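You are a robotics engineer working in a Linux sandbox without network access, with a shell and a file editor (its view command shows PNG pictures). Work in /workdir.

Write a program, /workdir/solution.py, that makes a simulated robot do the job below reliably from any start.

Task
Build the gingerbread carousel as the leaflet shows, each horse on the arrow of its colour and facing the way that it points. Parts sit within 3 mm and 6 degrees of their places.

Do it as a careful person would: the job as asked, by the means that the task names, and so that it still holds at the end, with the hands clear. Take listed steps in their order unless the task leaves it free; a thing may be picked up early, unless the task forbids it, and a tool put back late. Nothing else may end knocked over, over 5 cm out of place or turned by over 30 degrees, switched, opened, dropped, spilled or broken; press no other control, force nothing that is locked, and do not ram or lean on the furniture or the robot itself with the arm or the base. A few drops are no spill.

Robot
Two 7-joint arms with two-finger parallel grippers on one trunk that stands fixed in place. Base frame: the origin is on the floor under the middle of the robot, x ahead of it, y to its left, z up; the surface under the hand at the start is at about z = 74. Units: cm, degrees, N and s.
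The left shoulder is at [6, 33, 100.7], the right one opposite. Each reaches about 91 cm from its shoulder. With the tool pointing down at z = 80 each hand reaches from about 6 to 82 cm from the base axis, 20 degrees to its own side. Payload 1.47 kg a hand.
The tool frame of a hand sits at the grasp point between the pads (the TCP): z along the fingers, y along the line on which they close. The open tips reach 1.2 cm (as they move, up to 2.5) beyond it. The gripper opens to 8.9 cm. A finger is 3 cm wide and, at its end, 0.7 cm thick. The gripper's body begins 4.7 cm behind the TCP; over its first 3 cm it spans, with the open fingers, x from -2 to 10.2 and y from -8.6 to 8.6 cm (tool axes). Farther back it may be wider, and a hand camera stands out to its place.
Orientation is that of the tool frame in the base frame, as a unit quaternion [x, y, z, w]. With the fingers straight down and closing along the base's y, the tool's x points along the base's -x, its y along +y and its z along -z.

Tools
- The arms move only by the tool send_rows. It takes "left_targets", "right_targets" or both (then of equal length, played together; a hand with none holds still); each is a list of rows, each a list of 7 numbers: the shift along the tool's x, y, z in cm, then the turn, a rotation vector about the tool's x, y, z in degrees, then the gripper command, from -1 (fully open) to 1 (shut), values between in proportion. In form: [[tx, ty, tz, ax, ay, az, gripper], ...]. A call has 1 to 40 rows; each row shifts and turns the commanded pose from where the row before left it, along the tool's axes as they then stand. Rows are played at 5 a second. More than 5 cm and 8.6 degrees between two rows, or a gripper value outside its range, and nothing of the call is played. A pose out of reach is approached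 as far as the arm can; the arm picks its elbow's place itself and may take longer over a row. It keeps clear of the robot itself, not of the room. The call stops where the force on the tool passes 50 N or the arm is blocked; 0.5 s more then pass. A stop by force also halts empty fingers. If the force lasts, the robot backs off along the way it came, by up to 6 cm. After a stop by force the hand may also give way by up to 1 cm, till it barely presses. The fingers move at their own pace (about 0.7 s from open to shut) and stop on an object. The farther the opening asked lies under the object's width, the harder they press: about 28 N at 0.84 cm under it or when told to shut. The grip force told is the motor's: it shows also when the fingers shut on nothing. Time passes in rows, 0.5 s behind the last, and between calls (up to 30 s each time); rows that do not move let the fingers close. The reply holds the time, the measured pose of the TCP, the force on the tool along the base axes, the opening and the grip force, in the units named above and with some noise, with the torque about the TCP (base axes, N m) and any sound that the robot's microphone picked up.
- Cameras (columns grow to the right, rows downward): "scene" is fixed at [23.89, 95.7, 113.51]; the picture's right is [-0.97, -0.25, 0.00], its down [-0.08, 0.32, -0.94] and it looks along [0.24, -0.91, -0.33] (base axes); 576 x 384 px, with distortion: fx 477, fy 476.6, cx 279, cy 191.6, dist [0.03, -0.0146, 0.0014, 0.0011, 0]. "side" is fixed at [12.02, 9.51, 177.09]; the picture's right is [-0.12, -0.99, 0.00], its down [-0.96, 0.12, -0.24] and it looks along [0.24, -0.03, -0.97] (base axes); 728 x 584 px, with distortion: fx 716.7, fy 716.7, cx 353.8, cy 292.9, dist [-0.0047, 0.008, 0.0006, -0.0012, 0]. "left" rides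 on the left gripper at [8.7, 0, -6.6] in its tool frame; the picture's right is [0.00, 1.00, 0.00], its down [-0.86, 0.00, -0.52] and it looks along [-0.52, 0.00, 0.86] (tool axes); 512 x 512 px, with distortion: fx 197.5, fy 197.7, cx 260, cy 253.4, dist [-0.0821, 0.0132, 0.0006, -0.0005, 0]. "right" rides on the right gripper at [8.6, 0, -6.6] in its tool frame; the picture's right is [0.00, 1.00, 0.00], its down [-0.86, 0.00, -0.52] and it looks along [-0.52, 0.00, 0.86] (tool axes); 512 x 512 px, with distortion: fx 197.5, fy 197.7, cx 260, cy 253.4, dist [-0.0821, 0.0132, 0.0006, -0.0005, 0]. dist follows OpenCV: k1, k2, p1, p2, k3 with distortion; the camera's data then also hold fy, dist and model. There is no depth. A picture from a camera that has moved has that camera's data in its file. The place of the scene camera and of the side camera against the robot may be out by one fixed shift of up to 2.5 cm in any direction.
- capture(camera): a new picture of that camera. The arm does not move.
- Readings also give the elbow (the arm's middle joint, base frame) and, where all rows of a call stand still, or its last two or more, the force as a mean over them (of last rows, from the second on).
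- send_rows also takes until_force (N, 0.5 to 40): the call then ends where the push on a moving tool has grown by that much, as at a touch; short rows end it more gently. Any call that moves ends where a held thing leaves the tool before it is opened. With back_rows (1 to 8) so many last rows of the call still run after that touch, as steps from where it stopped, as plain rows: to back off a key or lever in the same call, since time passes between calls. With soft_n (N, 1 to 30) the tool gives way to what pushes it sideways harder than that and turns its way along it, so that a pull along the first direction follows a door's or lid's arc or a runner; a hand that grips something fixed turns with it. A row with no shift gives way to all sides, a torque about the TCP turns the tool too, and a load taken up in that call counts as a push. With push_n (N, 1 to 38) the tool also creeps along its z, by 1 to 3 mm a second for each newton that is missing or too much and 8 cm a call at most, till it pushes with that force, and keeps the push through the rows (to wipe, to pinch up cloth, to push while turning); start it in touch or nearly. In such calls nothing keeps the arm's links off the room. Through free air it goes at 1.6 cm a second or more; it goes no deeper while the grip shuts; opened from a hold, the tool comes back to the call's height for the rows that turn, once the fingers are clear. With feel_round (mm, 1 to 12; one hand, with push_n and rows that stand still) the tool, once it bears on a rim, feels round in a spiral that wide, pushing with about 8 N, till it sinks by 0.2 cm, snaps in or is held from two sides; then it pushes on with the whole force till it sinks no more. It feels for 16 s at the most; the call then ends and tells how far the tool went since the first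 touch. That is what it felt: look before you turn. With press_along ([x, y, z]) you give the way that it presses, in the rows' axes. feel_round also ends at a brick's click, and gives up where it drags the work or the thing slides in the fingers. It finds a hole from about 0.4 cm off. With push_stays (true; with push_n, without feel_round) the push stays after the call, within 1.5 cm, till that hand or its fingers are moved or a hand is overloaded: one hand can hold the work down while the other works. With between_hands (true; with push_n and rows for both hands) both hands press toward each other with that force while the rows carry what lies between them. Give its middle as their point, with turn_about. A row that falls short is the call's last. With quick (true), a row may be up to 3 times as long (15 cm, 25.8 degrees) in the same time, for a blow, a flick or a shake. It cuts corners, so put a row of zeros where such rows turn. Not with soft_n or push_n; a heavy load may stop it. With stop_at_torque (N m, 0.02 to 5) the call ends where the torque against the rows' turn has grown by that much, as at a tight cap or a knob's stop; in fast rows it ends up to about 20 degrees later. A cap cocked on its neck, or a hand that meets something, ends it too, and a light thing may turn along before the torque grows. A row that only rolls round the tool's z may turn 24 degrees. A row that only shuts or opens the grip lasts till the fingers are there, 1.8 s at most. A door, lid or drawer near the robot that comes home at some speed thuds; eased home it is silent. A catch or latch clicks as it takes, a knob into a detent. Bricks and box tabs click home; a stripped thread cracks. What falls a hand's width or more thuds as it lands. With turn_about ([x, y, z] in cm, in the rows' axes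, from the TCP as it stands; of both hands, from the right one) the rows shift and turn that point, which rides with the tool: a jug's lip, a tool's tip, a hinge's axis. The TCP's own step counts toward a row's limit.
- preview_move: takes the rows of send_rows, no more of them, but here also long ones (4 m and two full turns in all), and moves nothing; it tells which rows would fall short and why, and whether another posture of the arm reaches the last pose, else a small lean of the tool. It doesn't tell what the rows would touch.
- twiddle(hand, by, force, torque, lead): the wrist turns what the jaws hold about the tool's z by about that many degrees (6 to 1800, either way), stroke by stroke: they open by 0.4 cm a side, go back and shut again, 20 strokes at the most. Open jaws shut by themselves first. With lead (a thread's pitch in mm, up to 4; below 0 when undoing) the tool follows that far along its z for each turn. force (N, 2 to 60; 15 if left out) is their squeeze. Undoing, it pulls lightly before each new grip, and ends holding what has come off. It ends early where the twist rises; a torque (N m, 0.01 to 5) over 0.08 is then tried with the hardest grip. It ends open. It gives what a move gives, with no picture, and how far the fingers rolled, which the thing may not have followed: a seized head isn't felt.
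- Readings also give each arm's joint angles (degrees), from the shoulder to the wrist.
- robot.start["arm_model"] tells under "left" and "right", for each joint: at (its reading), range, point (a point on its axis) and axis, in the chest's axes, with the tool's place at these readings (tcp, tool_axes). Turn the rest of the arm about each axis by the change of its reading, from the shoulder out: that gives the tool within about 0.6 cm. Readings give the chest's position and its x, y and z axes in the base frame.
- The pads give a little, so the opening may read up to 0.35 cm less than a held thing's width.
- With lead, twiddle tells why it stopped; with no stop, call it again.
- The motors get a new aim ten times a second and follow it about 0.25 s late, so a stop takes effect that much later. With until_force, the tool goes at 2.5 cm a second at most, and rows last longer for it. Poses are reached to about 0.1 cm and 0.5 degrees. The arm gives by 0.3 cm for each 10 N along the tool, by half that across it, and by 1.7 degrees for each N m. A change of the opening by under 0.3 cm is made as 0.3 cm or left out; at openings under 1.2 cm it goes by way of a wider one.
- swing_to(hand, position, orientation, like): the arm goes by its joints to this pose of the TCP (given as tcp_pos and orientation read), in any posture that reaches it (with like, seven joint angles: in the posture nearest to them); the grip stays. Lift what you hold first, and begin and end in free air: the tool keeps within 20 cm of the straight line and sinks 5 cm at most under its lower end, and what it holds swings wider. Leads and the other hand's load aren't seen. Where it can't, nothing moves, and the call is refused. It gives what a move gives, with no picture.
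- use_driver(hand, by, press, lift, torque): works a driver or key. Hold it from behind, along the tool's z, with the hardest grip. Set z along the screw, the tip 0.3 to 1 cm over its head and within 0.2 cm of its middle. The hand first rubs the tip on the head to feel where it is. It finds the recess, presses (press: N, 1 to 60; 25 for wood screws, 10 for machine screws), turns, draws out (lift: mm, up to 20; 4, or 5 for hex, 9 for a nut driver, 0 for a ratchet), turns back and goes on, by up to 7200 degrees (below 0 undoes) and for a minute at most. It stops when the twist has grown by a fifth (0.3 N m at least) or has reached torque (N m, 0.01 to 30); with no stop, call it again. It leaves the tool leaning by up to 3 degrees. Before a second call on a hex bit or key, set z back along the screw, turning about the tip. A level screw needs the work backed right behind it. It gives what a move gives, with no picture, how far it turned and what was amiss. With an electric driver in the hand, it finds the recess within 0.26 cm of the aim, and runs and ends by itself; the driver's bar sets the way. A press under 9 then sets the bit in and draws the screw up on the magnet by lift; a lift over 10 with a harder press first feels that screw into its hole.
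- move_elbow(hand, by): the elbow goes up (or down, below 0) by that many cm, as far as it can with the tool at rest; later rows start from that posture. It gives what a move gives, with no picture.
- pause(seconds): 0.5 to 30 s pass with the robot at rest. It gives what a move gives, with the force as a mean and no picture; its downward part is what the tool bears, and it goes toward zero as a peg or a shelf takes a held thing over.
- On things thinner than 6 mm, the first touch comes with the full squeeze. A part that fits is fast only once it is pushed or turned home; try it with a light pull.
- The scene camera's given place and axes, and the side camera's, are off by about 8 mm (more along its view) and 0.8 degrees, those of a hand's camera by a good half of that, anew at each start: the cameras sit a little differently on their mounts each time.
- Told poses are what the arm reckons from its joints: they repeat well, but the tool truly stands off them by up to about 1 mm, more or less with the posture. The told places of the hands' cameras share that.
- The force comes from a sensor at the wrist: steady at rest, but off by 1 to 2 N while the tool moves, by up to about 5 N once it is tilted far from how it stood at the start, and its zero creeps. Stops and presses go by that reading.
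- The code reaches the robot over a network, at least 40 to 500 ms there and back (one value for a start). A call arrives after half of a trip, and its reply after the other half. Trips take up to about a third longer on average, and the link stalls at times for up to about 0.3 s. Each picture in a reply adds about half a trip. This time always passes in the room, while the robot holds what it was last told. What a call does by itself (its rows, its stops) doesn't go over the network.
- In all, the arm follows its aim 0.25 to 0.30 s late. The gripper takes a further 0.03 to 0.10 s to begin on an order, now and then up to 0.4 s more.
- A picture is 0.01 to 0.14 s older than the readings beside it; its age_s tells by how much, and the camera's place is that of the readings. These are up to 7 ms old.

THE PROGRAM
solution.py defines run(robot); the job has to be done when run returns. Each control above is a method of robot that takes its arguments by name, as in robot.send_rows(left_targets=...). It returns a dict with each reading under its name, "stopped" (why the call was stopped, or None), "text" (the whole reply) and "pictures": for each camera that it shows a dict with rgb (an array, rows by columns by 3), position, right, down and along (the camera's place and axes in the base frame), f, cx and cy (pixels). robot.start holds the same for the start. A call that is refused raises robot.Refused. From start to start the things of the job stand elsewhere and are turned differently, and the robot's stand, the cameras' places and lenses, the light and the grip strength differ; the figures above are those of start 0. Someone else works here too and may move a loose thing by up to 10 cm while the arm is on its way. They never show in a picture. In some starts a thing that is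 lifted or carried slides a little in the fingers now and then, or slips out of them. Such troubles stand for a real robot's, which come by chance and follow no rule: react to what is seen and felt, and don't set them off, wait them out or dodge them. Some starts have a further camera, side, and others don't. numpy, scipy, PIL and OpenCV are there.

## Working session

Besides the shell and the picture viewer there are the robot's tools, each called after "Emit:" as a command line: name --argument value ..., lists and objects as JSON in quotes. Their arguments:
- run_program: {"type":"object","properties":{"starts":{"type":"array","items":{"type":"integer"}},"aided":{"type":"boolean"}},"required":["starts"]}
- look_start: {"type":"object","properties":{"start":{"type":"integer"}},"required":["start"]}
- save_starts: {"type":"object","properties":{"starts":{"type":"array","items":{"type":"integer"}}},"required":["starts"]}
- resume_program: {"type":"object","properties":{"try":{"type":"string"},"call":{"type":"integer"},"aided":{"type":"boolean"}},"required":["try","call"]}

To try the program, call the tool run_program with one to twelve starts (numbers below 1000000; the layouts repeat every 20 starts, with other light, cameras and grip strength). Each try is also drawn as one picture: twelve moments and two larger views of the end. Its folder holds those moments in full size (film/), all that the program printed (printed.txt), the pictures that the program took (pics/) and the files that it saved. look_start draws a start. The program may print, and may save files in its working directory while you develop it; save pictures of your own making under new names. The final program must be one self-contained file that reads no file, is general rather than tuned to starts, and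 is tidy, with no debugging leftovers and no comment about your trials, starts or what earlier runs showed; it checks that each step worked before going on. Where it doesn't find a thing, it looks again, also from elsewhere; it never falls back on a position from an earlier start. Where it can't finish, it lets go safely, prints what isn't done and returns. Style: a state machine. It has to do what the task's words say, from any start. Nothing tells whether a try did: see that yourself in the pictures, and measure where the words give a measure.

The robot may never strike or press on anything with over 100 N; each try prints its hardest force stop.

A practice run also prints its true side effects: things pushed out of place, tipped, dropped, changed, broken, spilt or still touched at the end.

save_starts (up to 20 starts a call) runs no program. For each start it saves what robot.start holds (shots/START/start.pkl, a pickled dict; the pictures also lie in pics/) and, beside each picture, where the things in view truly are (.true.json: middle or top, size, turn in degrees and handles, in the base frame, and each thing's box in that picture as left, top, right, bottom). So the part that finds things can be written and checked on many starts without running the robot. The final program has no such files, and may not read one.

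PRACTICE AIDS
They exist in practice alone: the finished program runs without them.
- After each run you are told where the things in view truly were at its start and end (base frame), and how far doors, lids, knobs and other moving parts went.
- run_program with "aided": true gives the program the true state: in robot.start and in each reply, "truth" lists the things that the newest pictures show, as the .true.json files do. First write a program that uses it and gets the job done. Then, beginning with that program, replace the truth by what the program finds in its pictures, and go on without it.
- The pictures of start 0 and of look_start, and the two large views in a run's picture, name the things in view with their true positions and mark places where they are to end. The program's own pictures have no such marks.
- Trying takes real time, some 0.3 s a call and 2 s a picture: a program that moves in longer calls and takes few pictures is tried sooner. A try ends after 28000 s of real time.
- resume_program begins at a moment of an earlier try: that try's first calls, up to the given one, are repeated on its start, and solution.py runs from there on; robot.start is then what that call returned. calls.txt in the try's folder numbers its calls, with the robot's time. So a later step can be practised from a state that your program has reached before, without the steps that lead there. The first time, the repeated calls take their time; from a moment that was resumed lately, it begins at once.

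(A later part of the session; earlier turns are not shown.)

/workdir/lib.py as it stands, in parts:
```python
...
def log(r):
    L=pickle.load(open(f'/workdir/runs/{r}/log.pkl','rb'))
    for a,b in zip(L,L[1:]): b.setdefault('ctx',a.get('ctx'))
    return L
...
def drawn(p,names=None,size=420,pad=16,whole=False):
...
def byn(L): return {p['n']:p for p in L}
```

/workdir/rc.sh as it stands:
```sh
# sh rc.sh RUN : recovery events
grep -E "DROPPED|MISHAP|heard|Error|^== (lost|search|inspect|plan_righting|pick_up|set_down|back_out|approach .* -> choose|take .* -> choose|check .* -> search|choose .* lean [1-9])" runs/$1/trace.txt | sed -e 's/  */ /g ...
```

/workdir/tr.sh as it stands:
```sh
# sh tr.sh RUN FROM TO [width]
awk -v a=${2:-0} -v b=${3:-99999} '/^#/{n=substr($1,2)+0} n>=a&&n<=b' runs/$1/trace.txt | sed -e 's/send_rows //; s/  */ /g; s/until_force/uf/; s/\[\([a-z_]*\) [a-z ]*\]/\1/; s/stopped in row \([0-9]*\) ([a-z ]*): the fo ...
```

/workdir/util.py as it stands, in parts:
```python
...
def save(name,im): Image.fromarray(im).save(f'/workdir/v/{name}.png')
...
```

View /workdir/v/a.png

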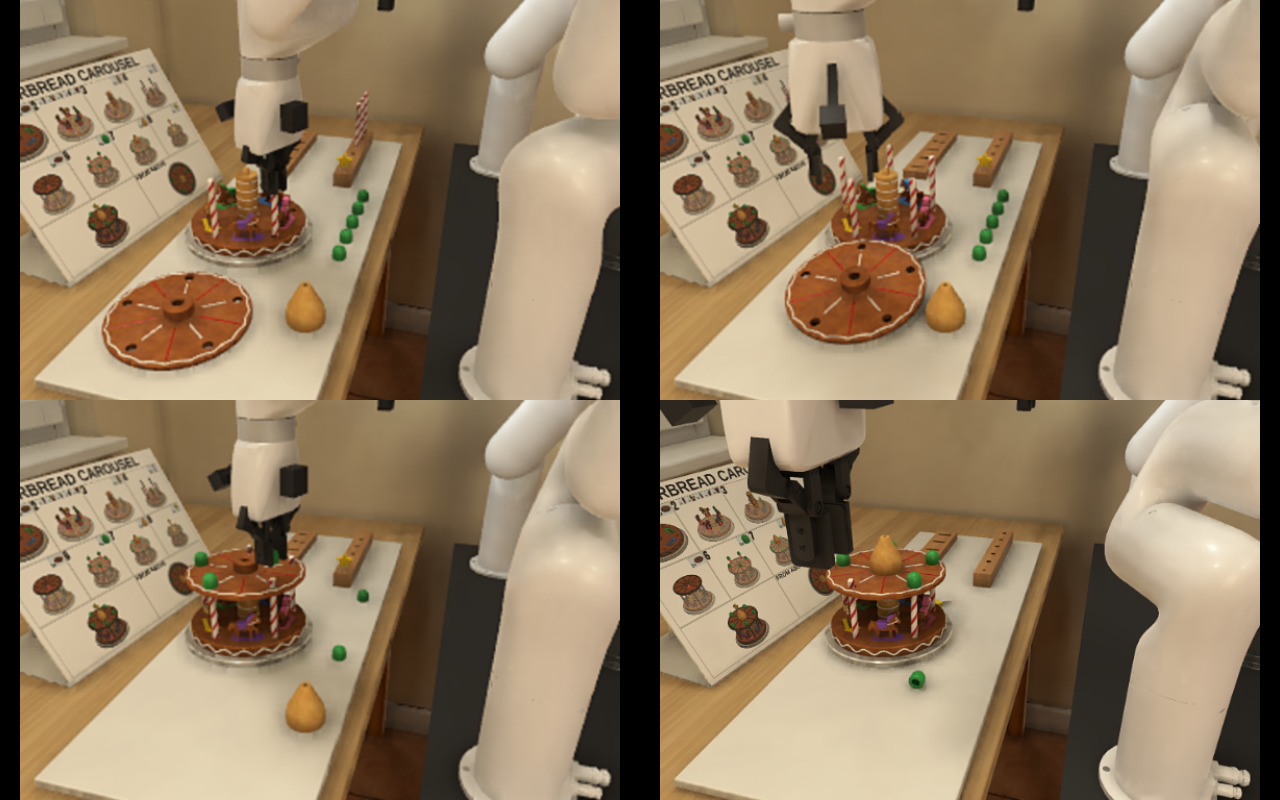

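```bash
cd /workdir; sh tr.sh 044_start107 795 900 190 | grep -v " fit " ; sh tr.sh 044_start107 55 72 190
```

```text
#795 t1756.4 pick_up right 5 [43.35, -0.49, 100.38] e(-0.01 -0.05 0.02) F[-0.9, 0.9, 1.3] o3.52 g0.0 
#796 t1759.3 pick_up swing_to right 0 [43.42, -0.19, 100.32] e(0.06 0.25 -0.04) F[-0.7, 1.2, 1.5] o3.52 g0.1 
#797 t1762.7 pick_up right 14 [43.45, -0.17, 80.57] e(0.03 -0.04 -0.11) F[-1.0, 0.8, 1.4] o4.64 g0.1 
#798 t1765.5 pick_up right 11 {'uf': 3} [43.4, -0.15, 78.69] e(-0.02 -0.02 -0.06) F[-1.3, 0.7, 1.8] o4.64 g0.4 
#799 t1766.5 pick_up right 1 [43.37, -0.17, 78.7] e(-0.05 -0.04 -0.05) F[-2.0, 0.2, 2.1] o3.36 g0.1 
#800 t1768.0 pick_up right 2 [43.45, -0.19, 78.74] e(0.03 -0.06 -0.01) F[-1.5, 0.9, 1.9] o3.23 g1.6 
#801 t1769.5 pick_up right 2 [43.4, -0.18, 78.71] e(-0.02 -0.05 -0.04) F[-2.3, 0.1, 1.8] o3.23 g0.6 
#802 t1771.0 pick_up right 2 [43.4, -0.2, 78.68] e(-0.02 -0.07 -0.07) F[-2.0, 0.6, 2.8] o3.17 g0.5 
#803 t1772.4 pick_up right 2 [43.43, -0.2, 78.7] e(0.01 -0.07 -0.05) F[-1.1, -0.7, 1.8] o3.04 g0.2 
#804 t1773.8 pick_up right 2 [43.4, -0.18, 78.73] e(-0.02 -0.05 -0.02) F[-1.4, 0.8, 1.3] o2.94 g0.3 
#805 t1775.4 pick_up right 2 [43.39, -0.19, 78.68] e(-0.03 -0.06 -0.07) F[-2.5, 0.3, 1.7] o2.85 g0.9 
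#806 t1776.8 pick_up right 2 [43.41, -0.2, 78.67] e(-0.01 -0.07 -0.08) F[-2.5, 0.0, 1.8] o2.85 g0.7 
#807 t1778.3 pick_up right 2 [43.35, -0.11, 78.7] e(-0.07 0.02 -0.05) F[-3.3, -0.1, 3.7] o2.88 g0.7 
#808 t1779.7 pick_up right 2 [43.38, -0.16, 78.73] e(-0.04 -0.03 -0.02) F[-1.2, 0.9, 1.5] o2.88 g0.0 
#809 t1781.1 pick_up right 2 [43.33, -0.08, 78.72] e(-0.09 0.05 -0.03) F[-3.4, -0.4, 3.9] o2.82 g0.5 
#810 t1782.5 pick_up right 2 [43.41, -0.19, 78.7] e(-0.01 -0.06 -0.05) F[-1.0, 1.0, 1.7] o2.72 g0.1 
#811 t1783.9 pick_up right 2 [43.37, -0.13, 78.73] e(-0.05 0.00 -0.02) F[-1.7, 0.4, 2.4] o2.59 g0.6 
#812 t1784.9 pick_up right 1 [43.37, -0.15, 78.65] e(-0.05 -0.02 -0.10) F[-1.3, 0.8, 1.8] o4.61 g0.2 
== pick_up star -> search n 812 cpu 0.2 
#813 t1787.3 search right 9 [43.37, -0.16, 100.34] e(-0.05 -0.03 -0.02) F[-1.2, 1.0, 1.2] o4.61 g0.1 ['heard: thud']
#814 t1792.5 search swing_to right 0 [41.56, -2.5, 100.32] e(-1.86 -2.37 -0.04) F[-1.1, 0.9, 1.2] o4.61 g0.0 
#816 t1795.9 search swing_to right 0 [41.54, -2.48, 100.38] e(-0.01 0.00 0.02) F[-0.9, 1.0, 1.2] o4.61 g0.1 
#818 t1799.2 search swing_to right 0 [41.52, -2.47, 100.36] e(-0.03 0.01 -0.00) F[-0.9, 0.9, 1.7] o4.61 g0.2 
== search star -> inspect n 819 cpu 5.8 [('star', ([-6.9, -14.0], 129))][(array([-0.154, 0.389, -0.942, 0.01 , 0.519, -0.11 ]), array([ 0.059, -0.034, 0.114]), array([0., 0., 0.])), (array([
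#820 t1810.5 inspect swing_to right 0 [42.93, -0.45, 100.31] e(1.38 2.03 -0.05) F[-1.0, 0.9, 1.1] o4.61 g0.0 
#821 t1812.3 inspect right 6 [42.87, -0.45, 91.96] e(-0.08 -0.05 0.02) F[-0.8, 0.8, 1.2] o4.61 g0.2 
#823 t1813.9 inspect right 4 [42.92, -0.37, 100.42] e(-0.03 0.03 0.06) F[-0.8, 0.8, 1.3] o4.61 g0.0 
#824 t1817.1 inspect swing_to right 0 [42.95, -0.4, 100.38] e(-0.00 0.00 0.02) F[-0.5, 1.0, 1.3] o4.61 g0.1 
#825 t1819.0 inspect right 6 [42.93, -0.42, 91.95] e(-0.02 -0.02 0.01) F[-0.6, 1.0, 1.7] o4.61 g0.1 
#827 t1820.6 inspect right 4 [42.92, -0.42, 100.38] e(-0.03 -0.02 0.02) F[-0.7, 0.8, 1.6] o4.61 g0.1 
#828 t1823.8 inspect swing_to right 0 [42.9, -0.39, 100.38] e(-0.05 0.01 0.02) F[-0.8, 0.7, 1.3] o4.61 g0.0 
#829 t1825.6 inspect right 6 [42.93, -0.45, 91.91] e(-0.02 -0.05 -0.03) F[-0.6, 0.7, 1.2] o4.61 g0.1 
== inspect star -> choose n 830 cpu 8.7 mid [42.98 -0.634 76.079] axis [0.765 0.644 0. ] y [-0. -0. 1.]
== choose star -> plan_righting n 830 cpu 0.0 
== plan_righting star -> put_off n 830 cpu 0.1 right pick [43.479 -0.167 78.866] y54 p-55 put [31.439 2.369 78.909] y120 p-55 None
 MISHAP the star lies where it cannot be picked up
== put_off star -> give_up n 830 cpu 0.0 
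 SKIPPED star
== give_up star -> finish n 830 cpu 0.0 
#831 t1835.7 finish right 4 [42.94, -0.44, 100.39] e(-0.01 -0.04 0.03) F[-0.7, 0.7, 1.0] o4.61 g0.1 
#832 t1838.6 finish swing_to right 0 [34.91, -41.25, 108.35] e(-8.04 -40.85 7.99) F[-0.9, 0.8, 0.8] o4.61 g0.0 
== finish star -> None n 832 cpu 0.1 
#55 t110.5 carry right 23 [53.21, 8.75, 89.94] e(-0.03 0.08 -0.05) F[0.0, -0.1, 0.0] o0.9 g3.2 
#56 t112.7 carry right 8 {'uf': 3} [53.26, 8.7, 86.45] e(0.02 0.03 -0.05) F[0.3, 0.0, 0.2] o0.9 g2.9 
== carry yellow horse -> line_up n 56 cpu 0.0 
 fit horse sup 0.53 n 64 [-0.006 0.011 -0.085 -0.04 0.79 0.292 0.011] rel [4.591 4.646 2.444] yaw 126.1 tilt 12.0
 fit horse sup 0.66 n 85 [-0.044 0.007 -0.021 -0.069 -1.185 0.136 -0.015] rel [5.204 3.794 2.476] yaw 126.2 tilt 1.0
 fit horse sup 0.67 n 82 [-0.045 0.008 -0.024 -0.102 0.23 0.117 -0.014] rel [5.185 3.815 2.478] yaw 126.2 tilt 0.5
 fit base sup 0.97 n 741 [ 0.009 -0.02 0.036 -0.018 0.022 0.026 -0.014] rel [ 0.009 -0.02 0.036] yaw 0.0 tilt 0.0
== line_up yellow horse -> enter n 57 cpu 0.8 grasp [-0. 0.024 5.584] tilt 0.5
#58 t115.7 enter right 7 {'uf': 2.5} [53.31, 8.63, 84.48] e(0.02 0.04 -0.02) m(0.05 0.00 0.48) F[0.3, 0.1, 0.6] o0.9 g2.0 
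#59 t116.9 enter right 3 {'uf': 2.5} [53.3, 8.55, 84.32] e(0.04 -0.01 -0.01) m(0.02 -0.03 0.32) F[0.3, -0.2, 0.3] o0.9 g2.9 
#60 t119.2 enter right 15 {'uf': 2.5} [53.3, 8.58, 83.96] e(0.04 0.02 0.55) m(0.02 -0.00 -0.04) F[0.4, 0.1, 0.0] o0.9 g3.0 STOP8 
#61 t120.7 enter right 9 {'uf': 2.5} [53.32, 8.61, 83.92] e(0.06 0.05 0.51) m(0.04 0.02 -0.08) F[0.1, 0.1, 0.2] o0.9 g2.3 STOP5 
 fit horse sup 0.56 n 79 [ 0.002 0.002 -0.058 0.12 1.434 0.311 0.018] rel [ 5.041 4.036 -0.083] yaw 125.9 tilt 3.5
 fit horse sup 0.60 n 84 [-0.002 -0.002 -0.027 0.108 1.562 0.369 0.009] rel [ 5.176 3.853 -0.023] yaw 125.8 tilt 1.4
 fit horse sup 0.58 n 83 [-0.022 -0.002 -0.008 0.109 -0.075 0.306 0.009] rel [ 5.209 3.806 -0.044] yaw 125.9 tilt 0.2
== enter yellow horse -> back_out n 62 cpu 0.7 miss [ 0.031 0.045 -0.076] grasp [-0.029 0.014 5.576] tilt 0.4
#63 t122.9 back_out right 4 [53.28, 8.59, 85.21] e(-0.04 -0.02 0.01) F[0.0, 0.0, -0.2] o0.9 g3.3 
== back_out yellow horse -> enter n 63 cpu 0.0 
#64 t123.9 enter right 2 [53.23, 8.57, 85.17] e(0.02 -0.09 -0.03) m(-0.05 0.02 1.17) F[0.3, -0.2, -0.1] o0.9 g3.0 
#65 t125.3 enter right 4 {'uf': 2.5} [53.23, 8.6, 84.53] e(0.02 -0.06 0.03) m(-0.08 0.04 0.53) F[0.0, 0.2, 0.1] o0.9 g2.8 
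#66 t126.5 enter right 3 {'uf': 2.5} [53.22, 8.69, 84.35] e(0.01 -0.01 0.09) m(-0.09 0.13 0.35) F[0.0, -0.2, 0.1] o0.9 g3.0 
#67 t129.1 enter right 15 {'uf': 2.5} [53.22, 8.74, 83.84] e(0.01 0.04 0.53) m(-0.09 0.18 -0.16) F[0.2, -0.1, 0.0] o0.9 g2.7 STOP10 
#68 t130.3 enter right 9 {'uf': 2.5} [53.14, 8.69, 83.83] e(-0.07 -0.01 0.52) m(-0.17 0.13 -0.17) F[0.2, -0.2, 0.4] o0.9 g2.4 STOP3 
 fit horse sup 0.54 n 83 [ 0.006 -0.016 -0.142 0.103 3.81 -0.6 0.014] rel [4.999 3.935 0.011] yaw 126.2 tilt 1.4
 fit horse sup 0.63 n 82 [-0.001 -0.017 -0.095 0.15 3.823 -0.527 0.013] rel [ 4.998 3.945 -0.04 ] yaw 126.2 tilt 0.4
 fit horse sup 0.61 n 84 [-0.07 -0.015 -0.05 0.128 0.017 -0.538 0.016] rel [ 4.985 3.96 -0.083] yaw 126.2 tilt 0.2
== enter yellow horse -> back_out n 69 cpu 0.7 miss [-0.195 0.195 -0.116] grasp [-0.098 -0.011 5.526] tilt 0.4
#70 t132.6 back_out right 4 [53.21, 8.71, 85.12] e(0.07 0.02 -0.03) F[0.2, -0.2, -0.1] o0.9 g3.0 
== back_out yellow horse -> enter n 70 cpu 0.0 
#71 t133.6 enter right 2 [53.38, 8.38, 85.19] e(0.03 -0.00 0.04) m(0.05 -0.12 1.24) F[-0.1, 0.1, 0.2] o0.9 g2.8 
#72 t135.0 enter right 4 {'uf': 2.5} [53.41, 8.35, 84.44] e(0.06 -0.03 -0.01) m(0.07 -0.14 0.49) F[0.3, 0.0, 0.3] o0.9 g2.5 
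```

```bash
cd /workdir; sh tr.sh 044_start107 118 175 170 | grep -v "fit horse" | cut -c1-170; cat > x1.py <<'E'
from lib import *
L=log('044_start107'); B=byn(L)
print([n for n in B if 50<n<175])
save('a',np.hstack([drawn(B[n],whole=True,size=500) for n in(57,62,69)]))
E
python x1.py
```

```text
#118 t202.4 enter right 4 {'uf': 2.5} [53.7, 8.34, 83.96] e(0.00 -0.00 0.07) m(0.20 0.08 0.57) F[0.1, -0.1, 0.7] o0.83 g2.3 
#119 t203.8 enter right 4 {'uf': 2.5} [53.68, 8.33, 83.62] e(-0.02 -0.00 -0.01) m(0.18 0.07 0.23) F[0.1, -0.1, 0.4] o0.83 g2.2 
#120 t206.7 enter right 13 {'uf': 2.5} [53.63, 8.33, 83.08] e(-0.07 -0.00 0.28) m(0.13 0.07 -0.31) F[0.1, 0.0, 1.5] o0.83 g2.5 STOP12 
#121 t208.2 enter right 6 {'uf': 2.5} [53.64, 8.37, 83.0] e(-0.06 0.04 0.20) m(0.14 0.11 -0.39) F[0.2, -0.1, 1.7] o0.83 g1.7 STOP5 
== enter yellow horse -> back_out n 122 cpu 0.7 miss [ 0.087 0.145 -0.331] grasp [-0.199 0.016 4.93 ] tilt 3.3
#123 t210.7 back_out right 5 [53.58, 8.3, 84.57] e(-0.06 -0.07 0.04) F[-0.2, 0.1, 0.2] o0.83 g2.7 
== back_out yellow horse -> enter n 123 cpu 0.0 
#124 t211.7 enter right 2 [53.37, 8.33, 84.53] e(0.03 0.01 -0.00) m(-0.18 0.11 1.20) F[0.0, -0.2, 0.3] o0.83 g1.7 
#125 t213.1 enter right 4 {'uf': 2.5} [53.4, 8.35, 83.85] e(0.06 0.03 0.02) m(-0.14 0.08 0.52) F[0.0, 0.3, 0.7] o0.83 g2.0 
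#126 t214.3 enter right 3 {'uf': 2.5} [53.27, 8.3, 83.6] e(-0.03 -0.02 -0.02) m(-0.27 0.03 0.27) F[0.0, 0.1, 0.7] o0.83 g2.2 
#127 t215.3 enter right 2 {'uf': 2.5} [53.36, 8.34, 83.61] e(0.01 -0.02 -0.04) m(-0.18 0.07 0.28) F[-0.1, 0.2, 0.6] o0.83 g2.6 
#128 t218.7 enter right 14 {'uf': 2.5} [53.36, 8.36, 82.94] e(0.01 -0.00 0.16) m(-0.18 0.09 -0.39) F[0.1, -0.2, 1.3] o0.83 g2.1 STOP14 
#129 t220.1 enter right 4 {'uf': 2.5} [53.37, 8.42, 82.84] e(0.02 0.06 0.06) m(-0.17 0.15 -0.49) F[-0.1, -0.1, 1.9] o0.83 g3.0 
== enter yellow horse -> sink n 130 cpu 0.8 miss [-0.29 0.242 -0.377] grasp [-0.308 0.067 4.823] tilt 3.0
#131 t222.5 sink right 13 {'uf': 2.5} [53.39, 8.4, 82.65] e(0.04 0.04 1.05) m(-0.27 0.22 -0.57) F[0.0, 0.1, 0.5] o0.83 g2.1 STOP5 
#132 t223.9 sink right 12 {'uf': 2.5} [53.37, 8.35, 82.61] e(0.02 -0.01 1.01) m(-0.29 0.17 -0.61) F[0.4, 0.0, 1.1] o0.83 g2.4 STOP4 
== sink yellow horse -> release n 132 cpu 0.0 miss [-0.289 0.173 -0.607]
#133 t224.9 release right 1 [53.37, 8.36, 82.6] e(0.00 0.01 -0.01) F[0.3, 0.0, 0.6] o1.98 g0.0 
#134 t226.7 release right 6 [53.33, 8.42, 87.82] e(-0.04 0.07 -0.01) F[0.1, 0.1, 0.5] o1.98 g0.1 
== release yellow horse -> check n 134 cpu 0.0 
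 fit base sup 0.10 n 698 [ 0.1 0.142 0.139 0.1 0.172 -0.325 -0.014] rel [-0.2 -0.308 0.139] yaw -0.3 tilt 0.2
== check yellow horse -> search n 135 cpu 0.5 
#136 t228.8 search right 4 [53.35, 8.37, 95.89] e(-0.02 0.02 -0.00) F[0.1, 0.0, 0.7] o1.98 g0.1 
#137 t231.9 search swing_to right 0 [34.94, -41.19, 108.4] e(-18.43 -49.54 12.51) F[0.2, -0.1, 0.8] o1.98 g0.0 
#138 t235.2 search swing_to left 0 [53.34, 8.69, 95.91] e(18.34 -42.12 -12.52) F[-0.4, 0.5, -0.1] o8.9 g0.1 
#140 t238.6 search swing_to left 0 [53.3, 8.7, 95.91] e(-0.02 0.06 -0.02) F[-0.5, 0.4, -0.4] o8.9 g0.0 
#142 t242.1 search swing_to left 0 [53.27, 8.71, 95.95] e(-0.05 0.07 0.02) F[-0.5, 0.5, -0.1] o8.9 g0.2 
== search yellow horse -> inspect n 143 cpu 31.4 [('yellow horse', ([5.2, 3.6], 128)), ('purple horse', ([3.0, -28.0], 1)), ('pink horse', ([2.9, -33.2], -179)), ('blue h
#144 t277.8 inspect swing_to left 0 [53.39, 8.54, 95.93] e(0.07 -0.10 0.00) F[-0.6, 0.6, 0.0] o8.9 g0.0 
#145 t279.2 inspect left 4 [53.39, 8.5, 90.45] e(-0.01 0.04 -0.06) F[-0.6, 0.5, -0.4] o8.9 g0.1 
#147 t280.6 inspect left 3 [53.41, 8.56, 95.91] e(0.01 0.10 -0.02) F[-0.5, 0.8, -0.2] o8.9 g0.1 
#148 t283.8 inspect swing_to left 0 [53.34, 8.52, 95.88] e(-0.06 0.06 -0.05) F[-0.7, 0.6, -0.3] o8.9 g0.2 
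#149 t285.3 inspect left 4 [53.37, 8.52, 90.49] e(-0.03 0.06 -0.02) F[-0.7, 0.6, 0.0] o8.9 g0.0 
#151 t286.7 inspect left 3 [53.41, 8.52, 95.9] e(0.01 0.06 -0.03) F[-0.6, 0.6, -0.1] o8.9 g0.0 
#152 t289.9 inspect swing_to left 0 [53.38, 8.49, 95.91] e(-0.02 0.03 -0.02) F[-0.4, 0.7, 0.0] o8.9 g0.2 
#153 t291.5 inspect left 4 [53.38, 8.55, 90.49] e(-0.02 0.09 -0.02) F[-0.7, 0.4, -0.1] o8.9 g0.0 
== inspect yellow horse -> choose n 154 cpu 17.2 mid [53.396 8.414 81.528] axis [ 0. -0. 1.] y [-0.789 -0.615 -0. ]
== choose yellow horse -> approach n 154 cpu 0.0 yellow horse left 308 307 lean 0
#155 t309.8 approach left 3 [53.4, 8.52, 95.89] e(-0.00 0.06 -0.04) F[-0.6, 0.3, -0.2] o8.9 g0.2 
#156 t313.6 approach swing_to left 0 [49.15, 14.04, 95.92] e(-4.25 5.58 -0.01) F[-0.6, 0.3, 0.2] o8.9 g0.1 
#158 t316.9 approach left 7 [53.46, 8.44, 88.07] e(0.03 -0.00 0.02) F[-0.7, 0.4, 0.1] o1.95 g0.0 
== approach yellow horse -> take n 159 cpu 1.1 
#160 t322.5 take left 21 {'uf': 3} [53.46, 8.47, 84.08] e(0.05 0.02 0.01) F[-0.8, 0.6, -0.1] o1.95 g0.0 
#161 t323.5 take left 1 [53.47, 8.47, 84.09] e(0.06 0.02 0.02) F[-0.6, 0.5, -0.1] o0.93 g0.1 
#162 t324.9 take left 2 [53.47, 8.47, 84.09] e(0.06 0.02 0.02) F[-0.5, 0.3, -0.1] o0.9 g0.0 
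#163 t326.5 take left 2 [53.47, 8.48, 84.08] e(0.06 0.03 0.01) F[-0.5, 0.2, -0.2] o0.9 g2.6 
== take yellow horse -> carry n 163 cpu 0.0 grasp [-0.008 -0.004 5.606] tilt 0.1
#164 t328.8 carry left 8 [53.41, 8.68, 87.29] e(0.09 0.04 0.02) F[-0.5, 0.3, -0.3] o0.9 g2.5 
#165 t330.0 carry left 3 {'uf': 3} [53.35, 8.6, 86.56] e(0.03 -0.04 0.03) F[-0.4, 0.4, 0.0] o0.9 g2.7 
== carry yellow horse -> line_up n 165 cpu 0.0 
 fit base sup 0.12 n 749 [-0.177 0.007 0.004 0.065 -0.095 -0.071 -0.005] rel [0.123 0.457 0.004] yaw -0.1 tilt 0.1
 fit base sup 0.97 n 490 [ 0.013 0.127 0.044 0.037 0. -1.137 -0.017] rel [-0.237 6.877 0.044] yaw -1.1 tilt 0.0
#167 t335.6 line_up left 7 [53.04, 15.41, 86.53] e(0.04 -0.01 -0.00) F[-0.1, 0.2, 0.0] o0.9 g2.8 
== line_up yellow horse -> enter n 167 cpu 3.5 grasp [ 0.069 -0.01 5.629] tilt 0.5
#168 t337.6 enter left 7 {'uf': 2.5} [53.05, 15.42, 84.57] e(0.05 0.00 -0.03) m(0.06 0.01 0.47) F[-0.3, 0.3, 0.0] o0.9 g2.5 
#169 t338.9 enter left 3 {'uf': 2.5} [53.04, 15.42, 84.47] e(0.09 0.01 0.03) m(0.05 0.01 0.37) F[-0.5, 0.2, -0.2] o0.9 g2.7 
#170 t342.5 enter left 15 {'uf': 2.5} [53.0, 15.39, 83.48] e(0.05 -0.02 0.01) m(0.01 -0.02 -0.62) F[-0.5, 0.4, 0.0] o0.9 g3.0 
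== enter yellow horse -> sink n 171 cpu 1.1 miss [-0.009 0.016 -0.595] grasp [ 0.026 -0.012 5.602] tilt 0.6
#172 t346.5 sink left 11 {'uf': 2.5} [53.01, 15.44, 82.48] e(0.06 0.03 -0.03) m(0.00 0.07 -1.59) F[-0.2, 0.4, 0.4] o0.9 g2.6 
== sink yellow horse -> release n 172 cpu 0.0 miss [ 0.001 0.066 -1.595]
#173 t347.6 release left 1 [53.01, 15.44, 82.48] e(0.06 0.03 -0.03) F[-0.5, 0.2, 0.2] o1.95 g0.1 
#174 t349.2 release left 5 [52.93, 15.45, 86.87] e(-0.02 0.04 -0.01) F[-0.5, 0.4, -0.4] o1.95 g0.0 
== release yellow horse -> check n 174 cpu 0.0 
 fit base sup 0.97 n 727 [-0.002 0.017 0.033 -0.047 -0.062 0.098 -0.014] rel [-0.002 0.017 0.033] yaw 0.1 tilt 0.1
== check yellow horse -> choose n 175 cpu 0.7 
[51, 57, 62, 69, 76, 84, 92, 100, 108, 115, 122, 130, 135, 139, 141, 143, 146, 150, 154, 157, 159, 166, 171]
```

View /workdir/v/a.png

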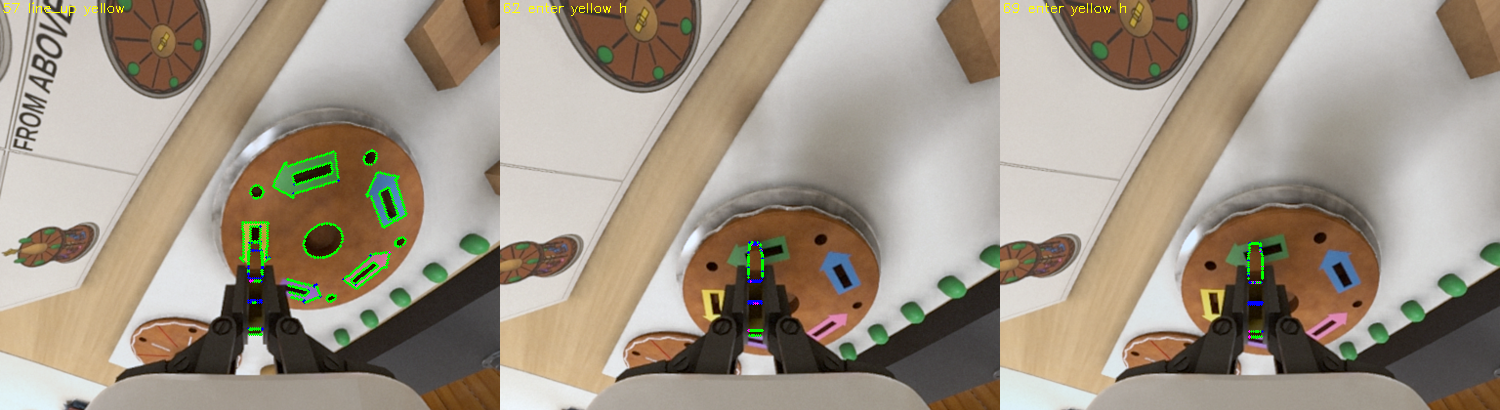

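```bash
cd /workdir; for r in runs/03[2-7]* runs/044*; do [ -f $r/trace.txt ] || continue; a=$(grep "^== back_out" $r/trace.txt | awk '{print $3}' | uniq -c | awk '{printf "%s×%s ",$2,$1}'); b=$(grep "^== approach .* -> choose" $r/trace.txt | awk '{print $3":"$(NF-2)}' | tr '\n' ' '); c=$(grep -E "\[line_up" $r/trace.txt | grep -v roof | awk '{print $1 $4}' | tr '\n' ' '); [ -n "$a$b$c" ] && echo "$(basename $r): B $a | A $b | L $c"; done | cut -c1-170
```

```text
032_start34: B  | A gumdrop:381 gumdrop:384  | L 
033_start43: B  | A stick:254  | L 
033_start44: B  | A green:185 green:190 green:195 green:218  | L 
033_start45: B  | A green:219 green:224 green:229 green:252  | L 
033_start46: B stick×1  | A  | L #216stick] 
033_start49: B  | A pink:165 pink:233  | L 
033_start50: B  | A blue:164 blue:262 blue:338  | L 
033_start52: B pink×1  | A  | L 
033_start53: B purple×1 pink×3 stick×2  | A  | L 
034_start55: B gumdrop×2  | A pink:168 pink:205 pink:271 gumdrop:523  | L 
034_start64: B  | A gumdrop:308 gumdrop:311  | L 
036_start69: B stick×8  | A  | L 
036_start71: B purple×2 stick×1  | A  | L 
036_start73: B  | A gumdrop:299 gumdrop:302  | L 
036_start75: B  | A gumdrop:317 gumdrop:320  | L 
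036_start77: B  | A gumdrop:390 gumdrop:393  | L 
037_start78: B roof×13  | A  | L 
037_start80: B star×10  | A stick:307 stick:327 stick:347  | L 
037_start81: B stick×13  | A  | L 
037_start86: B  | A cone:569 cone:572  | L 
037_start87: B  | A stick:249 stick:280 stick:303 stick:344 stick:367  | L 
044_start102: B  | A green:459  | L 
044_start104: B star×13  | A cone:530 cone:533  | L 
044_start105: B column×13  | A  | L 
044_start107: B yellow×9  | A stick:417 stick:440  | L #167yellow 
```

```bash
cd /workdir; sh rc.sh 044_start105 170 | uniq | grep -v back_out| head -40; for r in 036_start69 044_start105 037_start81; do echo $r; grep -E "^== (enter|line_up) .* -> (back_out|enter)" runs/$r/trace.txt | grep -B1 back_out | sed 's/  */ /g' | cut -c1-130 | head -12; done
```

```text
 DROPPED purple 29 [-0.9 -0.4 6.8]
 MISHAP the purple was not found
search purple -> give_up n 117
 MISHAP the column would not go into its seat
036_start69
== line_up stick -> enter n 261 cpu 1.3 grasp [-0.042 -0.038 10.135] tilt 0.2
== enter stick -> back_out n 267 cpu 2.4 miss [ 0.065 0.021 -0.402] grasp [-0.007 -0.037 10.161] tilt 0.3
== enter stick -> back_out n 274 cpu 2.0 miss [ 0.011 0.04 -0.428] grasp [ 0.008 0.037 10.159] tilt 0.2
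== enter stick -> back_out n 281 cpu 1.6 miss [ 0.052 -0.017 -0.419] grasp [ 0.094 -0.022 10.159] tilt 0.5
== enter stick -> back_out n 288 cpu 2.2 miss [ 0.054 0.013 -0.427] grasp [-0.039 0.101 10.167] tilt 0.5
== enter stick -> back_out n 297 cpu 2.4 miss [-0.011 0.034 -0.436] grasp [ 0.118 0.121 10.167] tilt 0.7
== enter stick -> back_out n 304 cpu 2.1 miss [ 0.095 0.027 -0.427] grasp [ 0.104 -0.004 10.166] tilt 0.5
== enter stick -> back_out n 309 cpu 2.4 miss [0.002 0.255 1.137] grasp [ 0.078 -0.028 10.102] tilt 1.0
== enter stick -> back_out n 314 cpu 2.1 miss [-0.115 -0.21 1.008] grasp [ 0.125 -0.012 10.092] tilt 1.2
044_start105
== line_up column -> enter n 193 cpu 1.5 grasp [-0.034 -0.037 8.742] tilt 0.4
== enter column -> back_out n 196 cpu 1.6 miss [-0.005 -0.015 0.764] grasp [-0.088 -0.015 8.64 ] tilt 0.6
== enter column -> back_out n 201 cpu 1.1 miss [-0.037 0.036 0.739] grasp [-0.084 -0.077 8.594] tilt 0.8
== enter column -> back_out n 206 cpu 1.7 miss [ 0.068 -0.124 0.694] grasp [-0.094 -0.104 8.519] tilt 0.9
== enter column -> back_out n 217 cpu 1.3 miss [ 0.204 -0.063 0.787] grasp [ 0.114 -0.03 7.526] tilt 2.2
== enter column -> back_out n 222 cpu 1.9 miss [ 0.035 -0.082 0.738] grasp [ 0.176 -0.031 7.434] tilt 2.8
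== enter column -> back_out n 226 cpu 1.6 miss [ 0.257 -0.084 0.75 ] grasp [ 0.186 -0.026 7.322] tilt 3.2
== enter column -> back_out n 231 cpu 1.1 miss [0.098 0.106 0.722] grasp [ 0.236 -0.037 7.18 ] tilt 4.0
== enter column -> back_out n 235 cpu 1.7 miss [ 0.013 -0.264 0.754] grasp [ 0.249 -0.017 7.089] tilt 4.2
== enter column -> back_out n 239 cpu 1.1 miss [0.347 0.02 0.735] grasp [ 0.318 -0.03 6.954] tilt 5.1
== enter column -> back_out n 244 cpu 1.1 miss [-0.102 -0.054 0.722] grasp [ 0.449 -0.014 6.809] tilt 6.7
== enter column -> back_out n 249 cpu 1.1 miss [ 0.248 -0.311 0.727] grasp [ 0.574 -0.053 6.675] tilt 8.5
037_start81
== line_up stick -> enter n 304 cpu 1.1 grasp [-0.004 -0.009 9.995] tilt 0.3
== enter stick -> back_out n 307 cpu 1.8 miss [ 0.114 -0.007 0.991] grasp [-0.015 -0.014 9.987] tilt 0.1
== enter stick -> back_out n 312 cpu 1.1 miss [-0.181 0.06 0.978] grasp [-0.058 -0.016 9.981] tilt 0.2
== enter stick -> back_out n 317 cpu 1.8 miss [ 0.112 -0.21 0.976] grasp [-0.02 0.016 10.003] tilt 0.2
== enter stick -> back_out n 322 cpu 2.2 miss [0.029 0.132 0.983] grasp [-0.019 0.021 9.985] tilt 0.2
== enter stick -> back_out n 327 cpu 1.6 miss [-0.091 -0.038 0.996] grasp [-0.034 0.031 9.972] tilt 0.3
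== enter stick -> back_out n 332 cpu 2.3 miss [ 0.098 -0.154 1.005] grasp [-0.047 0.065 9.974] tilt 0.3
== enter stick -> back_out n 337 cpu 1.8 miss [-0.078 0.133 0.982] grasp [-0.09 0.055 9.976] tilt 0.5
== enter stick -> back_out n 342 cpu 1.9 miss [-0.21 -0.161 0.974] grasp [-0.203 -0. 10.002] tilt 1.3
== enter stick -> back_out n 347 cpu 1.7 miss [ 0.172 -0.021 0.965] grasp [-0.261 0.052 9.98 ] tilt 1.6
== enter stick -> back_out n 352 cpu 2.0 miss [-0.218 0.104 0.96 ] grasp [-0.415 0.016 10. ] tilt 2.6
== enter stick -> back_out n 357 cpu 1.8 miss [ 0.193 -0.232 0.806] grasp [-0.383 0.056 10.005] tilt 2.5
```

```bash
cd /workdir; sh tr.sh 036_start69 259 275 170; sh tr.sh 036_start69 305 325 170 | grep -v " fit "; diff <(sed -n '/def enter/,/def back_out/p' runs/036_start69/solution.py) <(sed -n '/def enter/,/def back_out/p' src/e_job.py)
```

```text
#259 t649.9 carry right 21 [49.7, 1.69, 96.51] e(0.06 -0.10 0.12) F[-0.3, 0.4, -0.4] o1.01 g5.4 
#260 t653.1 carry right 12 {'uf': 3} [49.72, 1.69, 91.14] e(0.08 -0.10 0.12) F[-0.3, 0.4, -0.5] o1.01 g4.9 
== carry stick -> line_up n 260 cpu 0.0 
 fit stick sup 0.78 n 198 [-0.005 -0.011 -0.025 0.05 -0.206 0.805 0.005] rel [ 7.82 -0.085 0.346] yaw 49.7 tilt 0.4
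 fit stick sup 0.79 n 219 [-0.001 -0.01 0.013 -0.032 -0.232 0.377 0.004] rel [ 7.836 -0.099 2.608] yaw 50.2 tilt 0.3
 fit stick sup 0.80 n 218 [-0.001 -0.014 0.006 -0.063 -0.189 0.348 0.003] rel [ 7.842 -0.095 2.615] yaw 50.2 tilt 0.3
 fit base sup 0.91 n 172 [-0. -0.008 0.015 0.038 0.035 0.055 -0.005] rel [-0. -0.008 0.015] yaw 0.1 tilt 0.1
== line_up stick -> enter n 261 cpu 1.3 grasp [-0.042 -0.038 10.135] tilt 0.2
#262 t657.0 enter right 7 {'uf': 2.5} [49.74, 1.75, 89.71] e(0.11 -0.06 0.67) m(0.06 -0.04 1.17) F[-0.4, 0.4, -0.4] o1.01 g5.3 STOP6 
#263 t658.4 enter right 3 {'uf': 2.5} [49.6, 1.82, 88.98] e(-0.03 0.01 -0.06) m(-0.08 0.03 0.44) F[-0.4, 0.1, -0.3] o0.95 g5.4 
#264 t659.8 enter right 3 {'uf': 2.5} [49.58, 1.83, 88.88] e(-0.04 0.02 -0.01) m(-0.00 0.01 0.34) F[-0.3, 0.3, -0.4] o0.95 g5.5 
#265 t663.5 enter right 15 {'uf': 2.5} [49.58, 1.81, 88.17] e(-0.04 -0.00 0.22) m(-0.00 -0.01 -0.37) F[-0.3, 0.5, 0.2] o0.95 g5.7 STOP14 
#266 t665.2 enter right 5 {'uf': 2.5} [49.61, 1.84, 88.16] e(-0.01 0.03 0.21) m(0.03 0.02 -0.38) F[-0.2, 0.5, 0.6] o0.95 g4.9 STOP5 
 fit stick sup 0.83 n 148 [ 0.006 0.011 -0.009 0.058 0.213 0.603 0.003] rel [ 7.891 0.02 -2.656] yaw 49.5 tilt 0.5
 fit stick sup 0.77 n 202 [-0.011 0.021 0.065 0.123 -0.837 0.562 0.002] rel [ 7.856 0.014 -0.43 ] yaw 49.6 tilt 0.4
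 fit stick sup 0.78 n 201 [0.03 0.022 0.026 0.13 0.03 0.359 0.001] rel [ 7.864 0.022 -0.391] yaw 49.8 tilt 0.3
== enter stick -> back_out n 267 cpu 2.4 miss [ 0.065 0.021 -0.402] grasp [-0.007 -0.037 10.161] tilt 0.3
#268 t669.9 back_out right 5 [49.61, 1.82, 89.73] e(0.00 -0.02 -0.03) F[-0.3, 0.4, -0.6] o0.95 g5.1 
== back_out stick -> enter n 268 cpu 0.0 
#269 t671.1 enter right 2 [49.54, 1.91, 89.72] e(0.04 0.01 -0.04) m(-0.00 0.09 1.16) F[-0.3, 0.4, -0.6] o0.95 g4.9 
#270 t672.7 enter right 4 {'uf': 2.5} [49.49, 1.87, 89.03] e(-0.01 -0.03 -0.03) m(-0.05 0.05 0.47) F[-0.4, 0.4, -0.4] o0.95 g5.2 
#271 t674.1 enter right 3 {'uf': 2.5} [49.49, 1.93, 88.86] e(0.01 0.01 -0.03) m(-0.05 0.11 0.30) F[-0.4, 0.5, -0.3] o0.95 g5.7 
#272 t677.9 enter right 14 {'uf': 2.5} [49.54, 1.94, 88.15] e(0.06 0.02 0.16) m(-0.00 0.12 -0.41) F[-0.2, 0.3, 0.5] o0.95 g5.8 STOP14 
#273 t679.5 enter right 4 {'uf': 2.5} [49.5, 1.91, 88.13] e(0.02 -0.01 0.14) m(-0.06 0.09 -0.43) F[0.1, 0.2, 2.1] o0.95 g5.2 
 fit stick sup 0.83 n 148 [ 0.012 -0.008 0.043 -0.401 0.023 0.52 0.004] rel [ 7.827 0.035 -2.663] yaw 49.3 tilt 0.6
 fit stick sup 0.78 n 204 [ 0.004 -0.01 -0.009 -0.523 0.076 0.147 0.002] rel [ 7.81 0.044 -0.411] yaw 49.6 tilt 0.8
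 fit stick sup 0.78 n 201 [ 0.001 -0.01 -0.003 -0.535 0.089 0.278 0.002] rel [ 7.81 0.041 -0.418] yaw 49.5 tilt 0.8
== enter stick -> back_out n 274 cpu 2.0 miss [ 0.011 0.04 -0.428] grasp [ 0.008 0.037 10.159] tilt 0.2
#275 t683.7 back_out right 5 [49.43, 1.92, 89.65] e(-0.05 -0.00 0.03) F[-0.4, 0.4, -0.6] o0.95 g5.4 
== back_out stick -> enter n 275 cpu 0.0 
#305 t742.3 back_out right 5 [49.8, 1.73, 89.8] e(0.02 -0.03 0.03) F[-0.3, 0.4, -0.6] o0.95 g5.6 
== back_out stick -> enter n 305 cpu 0.0 
#306 t743.6 enter right 2 [49.52, 1.98, 89.74] e(-0.02 -0.01 -0.03) m(-0.16 0.23 1.17) F[-0.2, 0.4, -0.3] o0.95 g5.5 
#307 t745.0 enter right 4 {'uf': 2.5} [49.56, 2.02, 89.68] e(0.02 0.03 0.61) m(-0.00 0.24 1.11) F[-0.6, 0.4, 0.0] o0.95 g5.3 STOP3 
#308 t746.2 enter right 3 {'uf': 2.5} [49.6, 2.03, 89.64] e(0.06 0.04 0.57) m(0.04 0.25 1.07) F[-0.4, 0.2, -0.4] o0.95 g5.3 STOP2 
== enter stick -> back_out n 309 cpu 2.4 miss [0.002 0.255 1.137] grasp [ 0.078 -0.028 10.102] tilt 1.0
#310 t750.6 back_out right 4 [49.58, 2.01, 90.89] e(-0.02 -0.02 0.05) F[-0.2, 0.4, -0.4] o0.95 g5.5 
== back_out stick -> enter n 310 cpu 0.0 
#311 t752.3 enter right 4 [49.52, 1.67, 89.74] e(-0.03 -0.06 0.04) m(-0.16 -0.13 1.24) F[-0.3, 0.4, -0.6] o0.95 g5.4 
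#312 t753.6 enter right 4 {'uf': 2.5} [49.53, 1.67, 89.55] e(-0.02 -0.06 0.55) m(-0.18 -0.27 1.05) F[-0.2, 0.5, -0.6] o0.95 g5.0 STOP3 
#313 t754.9 enter right 3 {'uf': 2.5} [49.54, 1.69, 89.5] e(-0.01 -0.04 0.50) m(-0.17 -0.25 1.00) F[-0.3, 0.7, -0.5] o0.95 g5.4 STOP2 
== enter stick -> back_out n 314 cpu 2.1 miss [-0.115 -0.21 1.008] grasp [ 0.125 -0.012 10.092] tilt 1.2
#315 t759.0 back_out right 4 [49.49, 1.68, 90.73] e(-0.05 -0.01 0.03) F[0.0, 0.6, -0.7] o0.95 g5.3 
== back_out stick -> enter n 315 cpu 0.0 
#316 t760.6 enter right 4 [49.82, 1.87, 89.67] e(-0.04 -0.08 -0.02) m(0.17 -0.03 1.18) F[0.0, 0.4, -0.1] o0.95 g5.2 
#317 t762.3 enter right 4 {'uf': 2.5} [49.79, 1.91, 88.99] e(-0.07 -0.04 -0.00) m(0.14 0.01 0.50) F[-0.4, 0.7, -0.4] o0.95 g5.6 
#318 t763.7 enter right 3 {'uf': 2.5} [49.88, 1.98, 88.81] e(-0.03 -0.02 0.02) m(0.23 0.08 0.32) F[-0.4, 0.6, -0.7] o0.95 g5.2 
#319 t768.8 enter right 15 {'uf': 2.5} [49.82, 1.95, 87.88] e(-0.09 -0.05 0.00) m(0.17 0.05 -0.61) F[-0.4, 0.3, 0.2] o0.95 g5.7 STOP15 
== enter stick -> sink n 320 cpu 1.4 miss [ 0.064 -0.018 -0.614] grasp [ 0.009 -0.035 10.095] tilt 0.6
#321 t772.0 sink right 11 {'uf': 2.5} [49.85, 1.98, 87.88] e(0.03 0.03 0.94) m(0.09 0.01 -0.61) F[-0.3, 0.1, 0.1] o0.95 g5.2 STOP3 
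#322 t773.5 sink right 11 {'uf': 2.5} [49.84, 2.02, 87.86] e(0.02 0.07 0.92) m(0.08 0.05 -0.63) F[-0.2, 0.3, 0.3] o0.95 g5.7 STOP3 
== sink stick -> release n 322 cpu 0.0 miss [ 0.084 0.052 -0.634]
#323 t774.7 release right 1 [49.85, 2.02, 87.86] e(0.01 0.00 0.00) F[0.0, 0.4, -0.2] o2.23 g0.1 
#324 t776.7 release right 6 [49.8, 1.97, 93.43] e(-0.04 -0.05 0.06) F[-0.2, 0.6, -0.5] o2.23 g0.0 
== release stick -> check n 324 cpu 0.0 
== check stick -> choose n 325 cpu 1.2 
== choose stick -> approach n 325 cpu 0.2 stick right 315 45 lean 0
```

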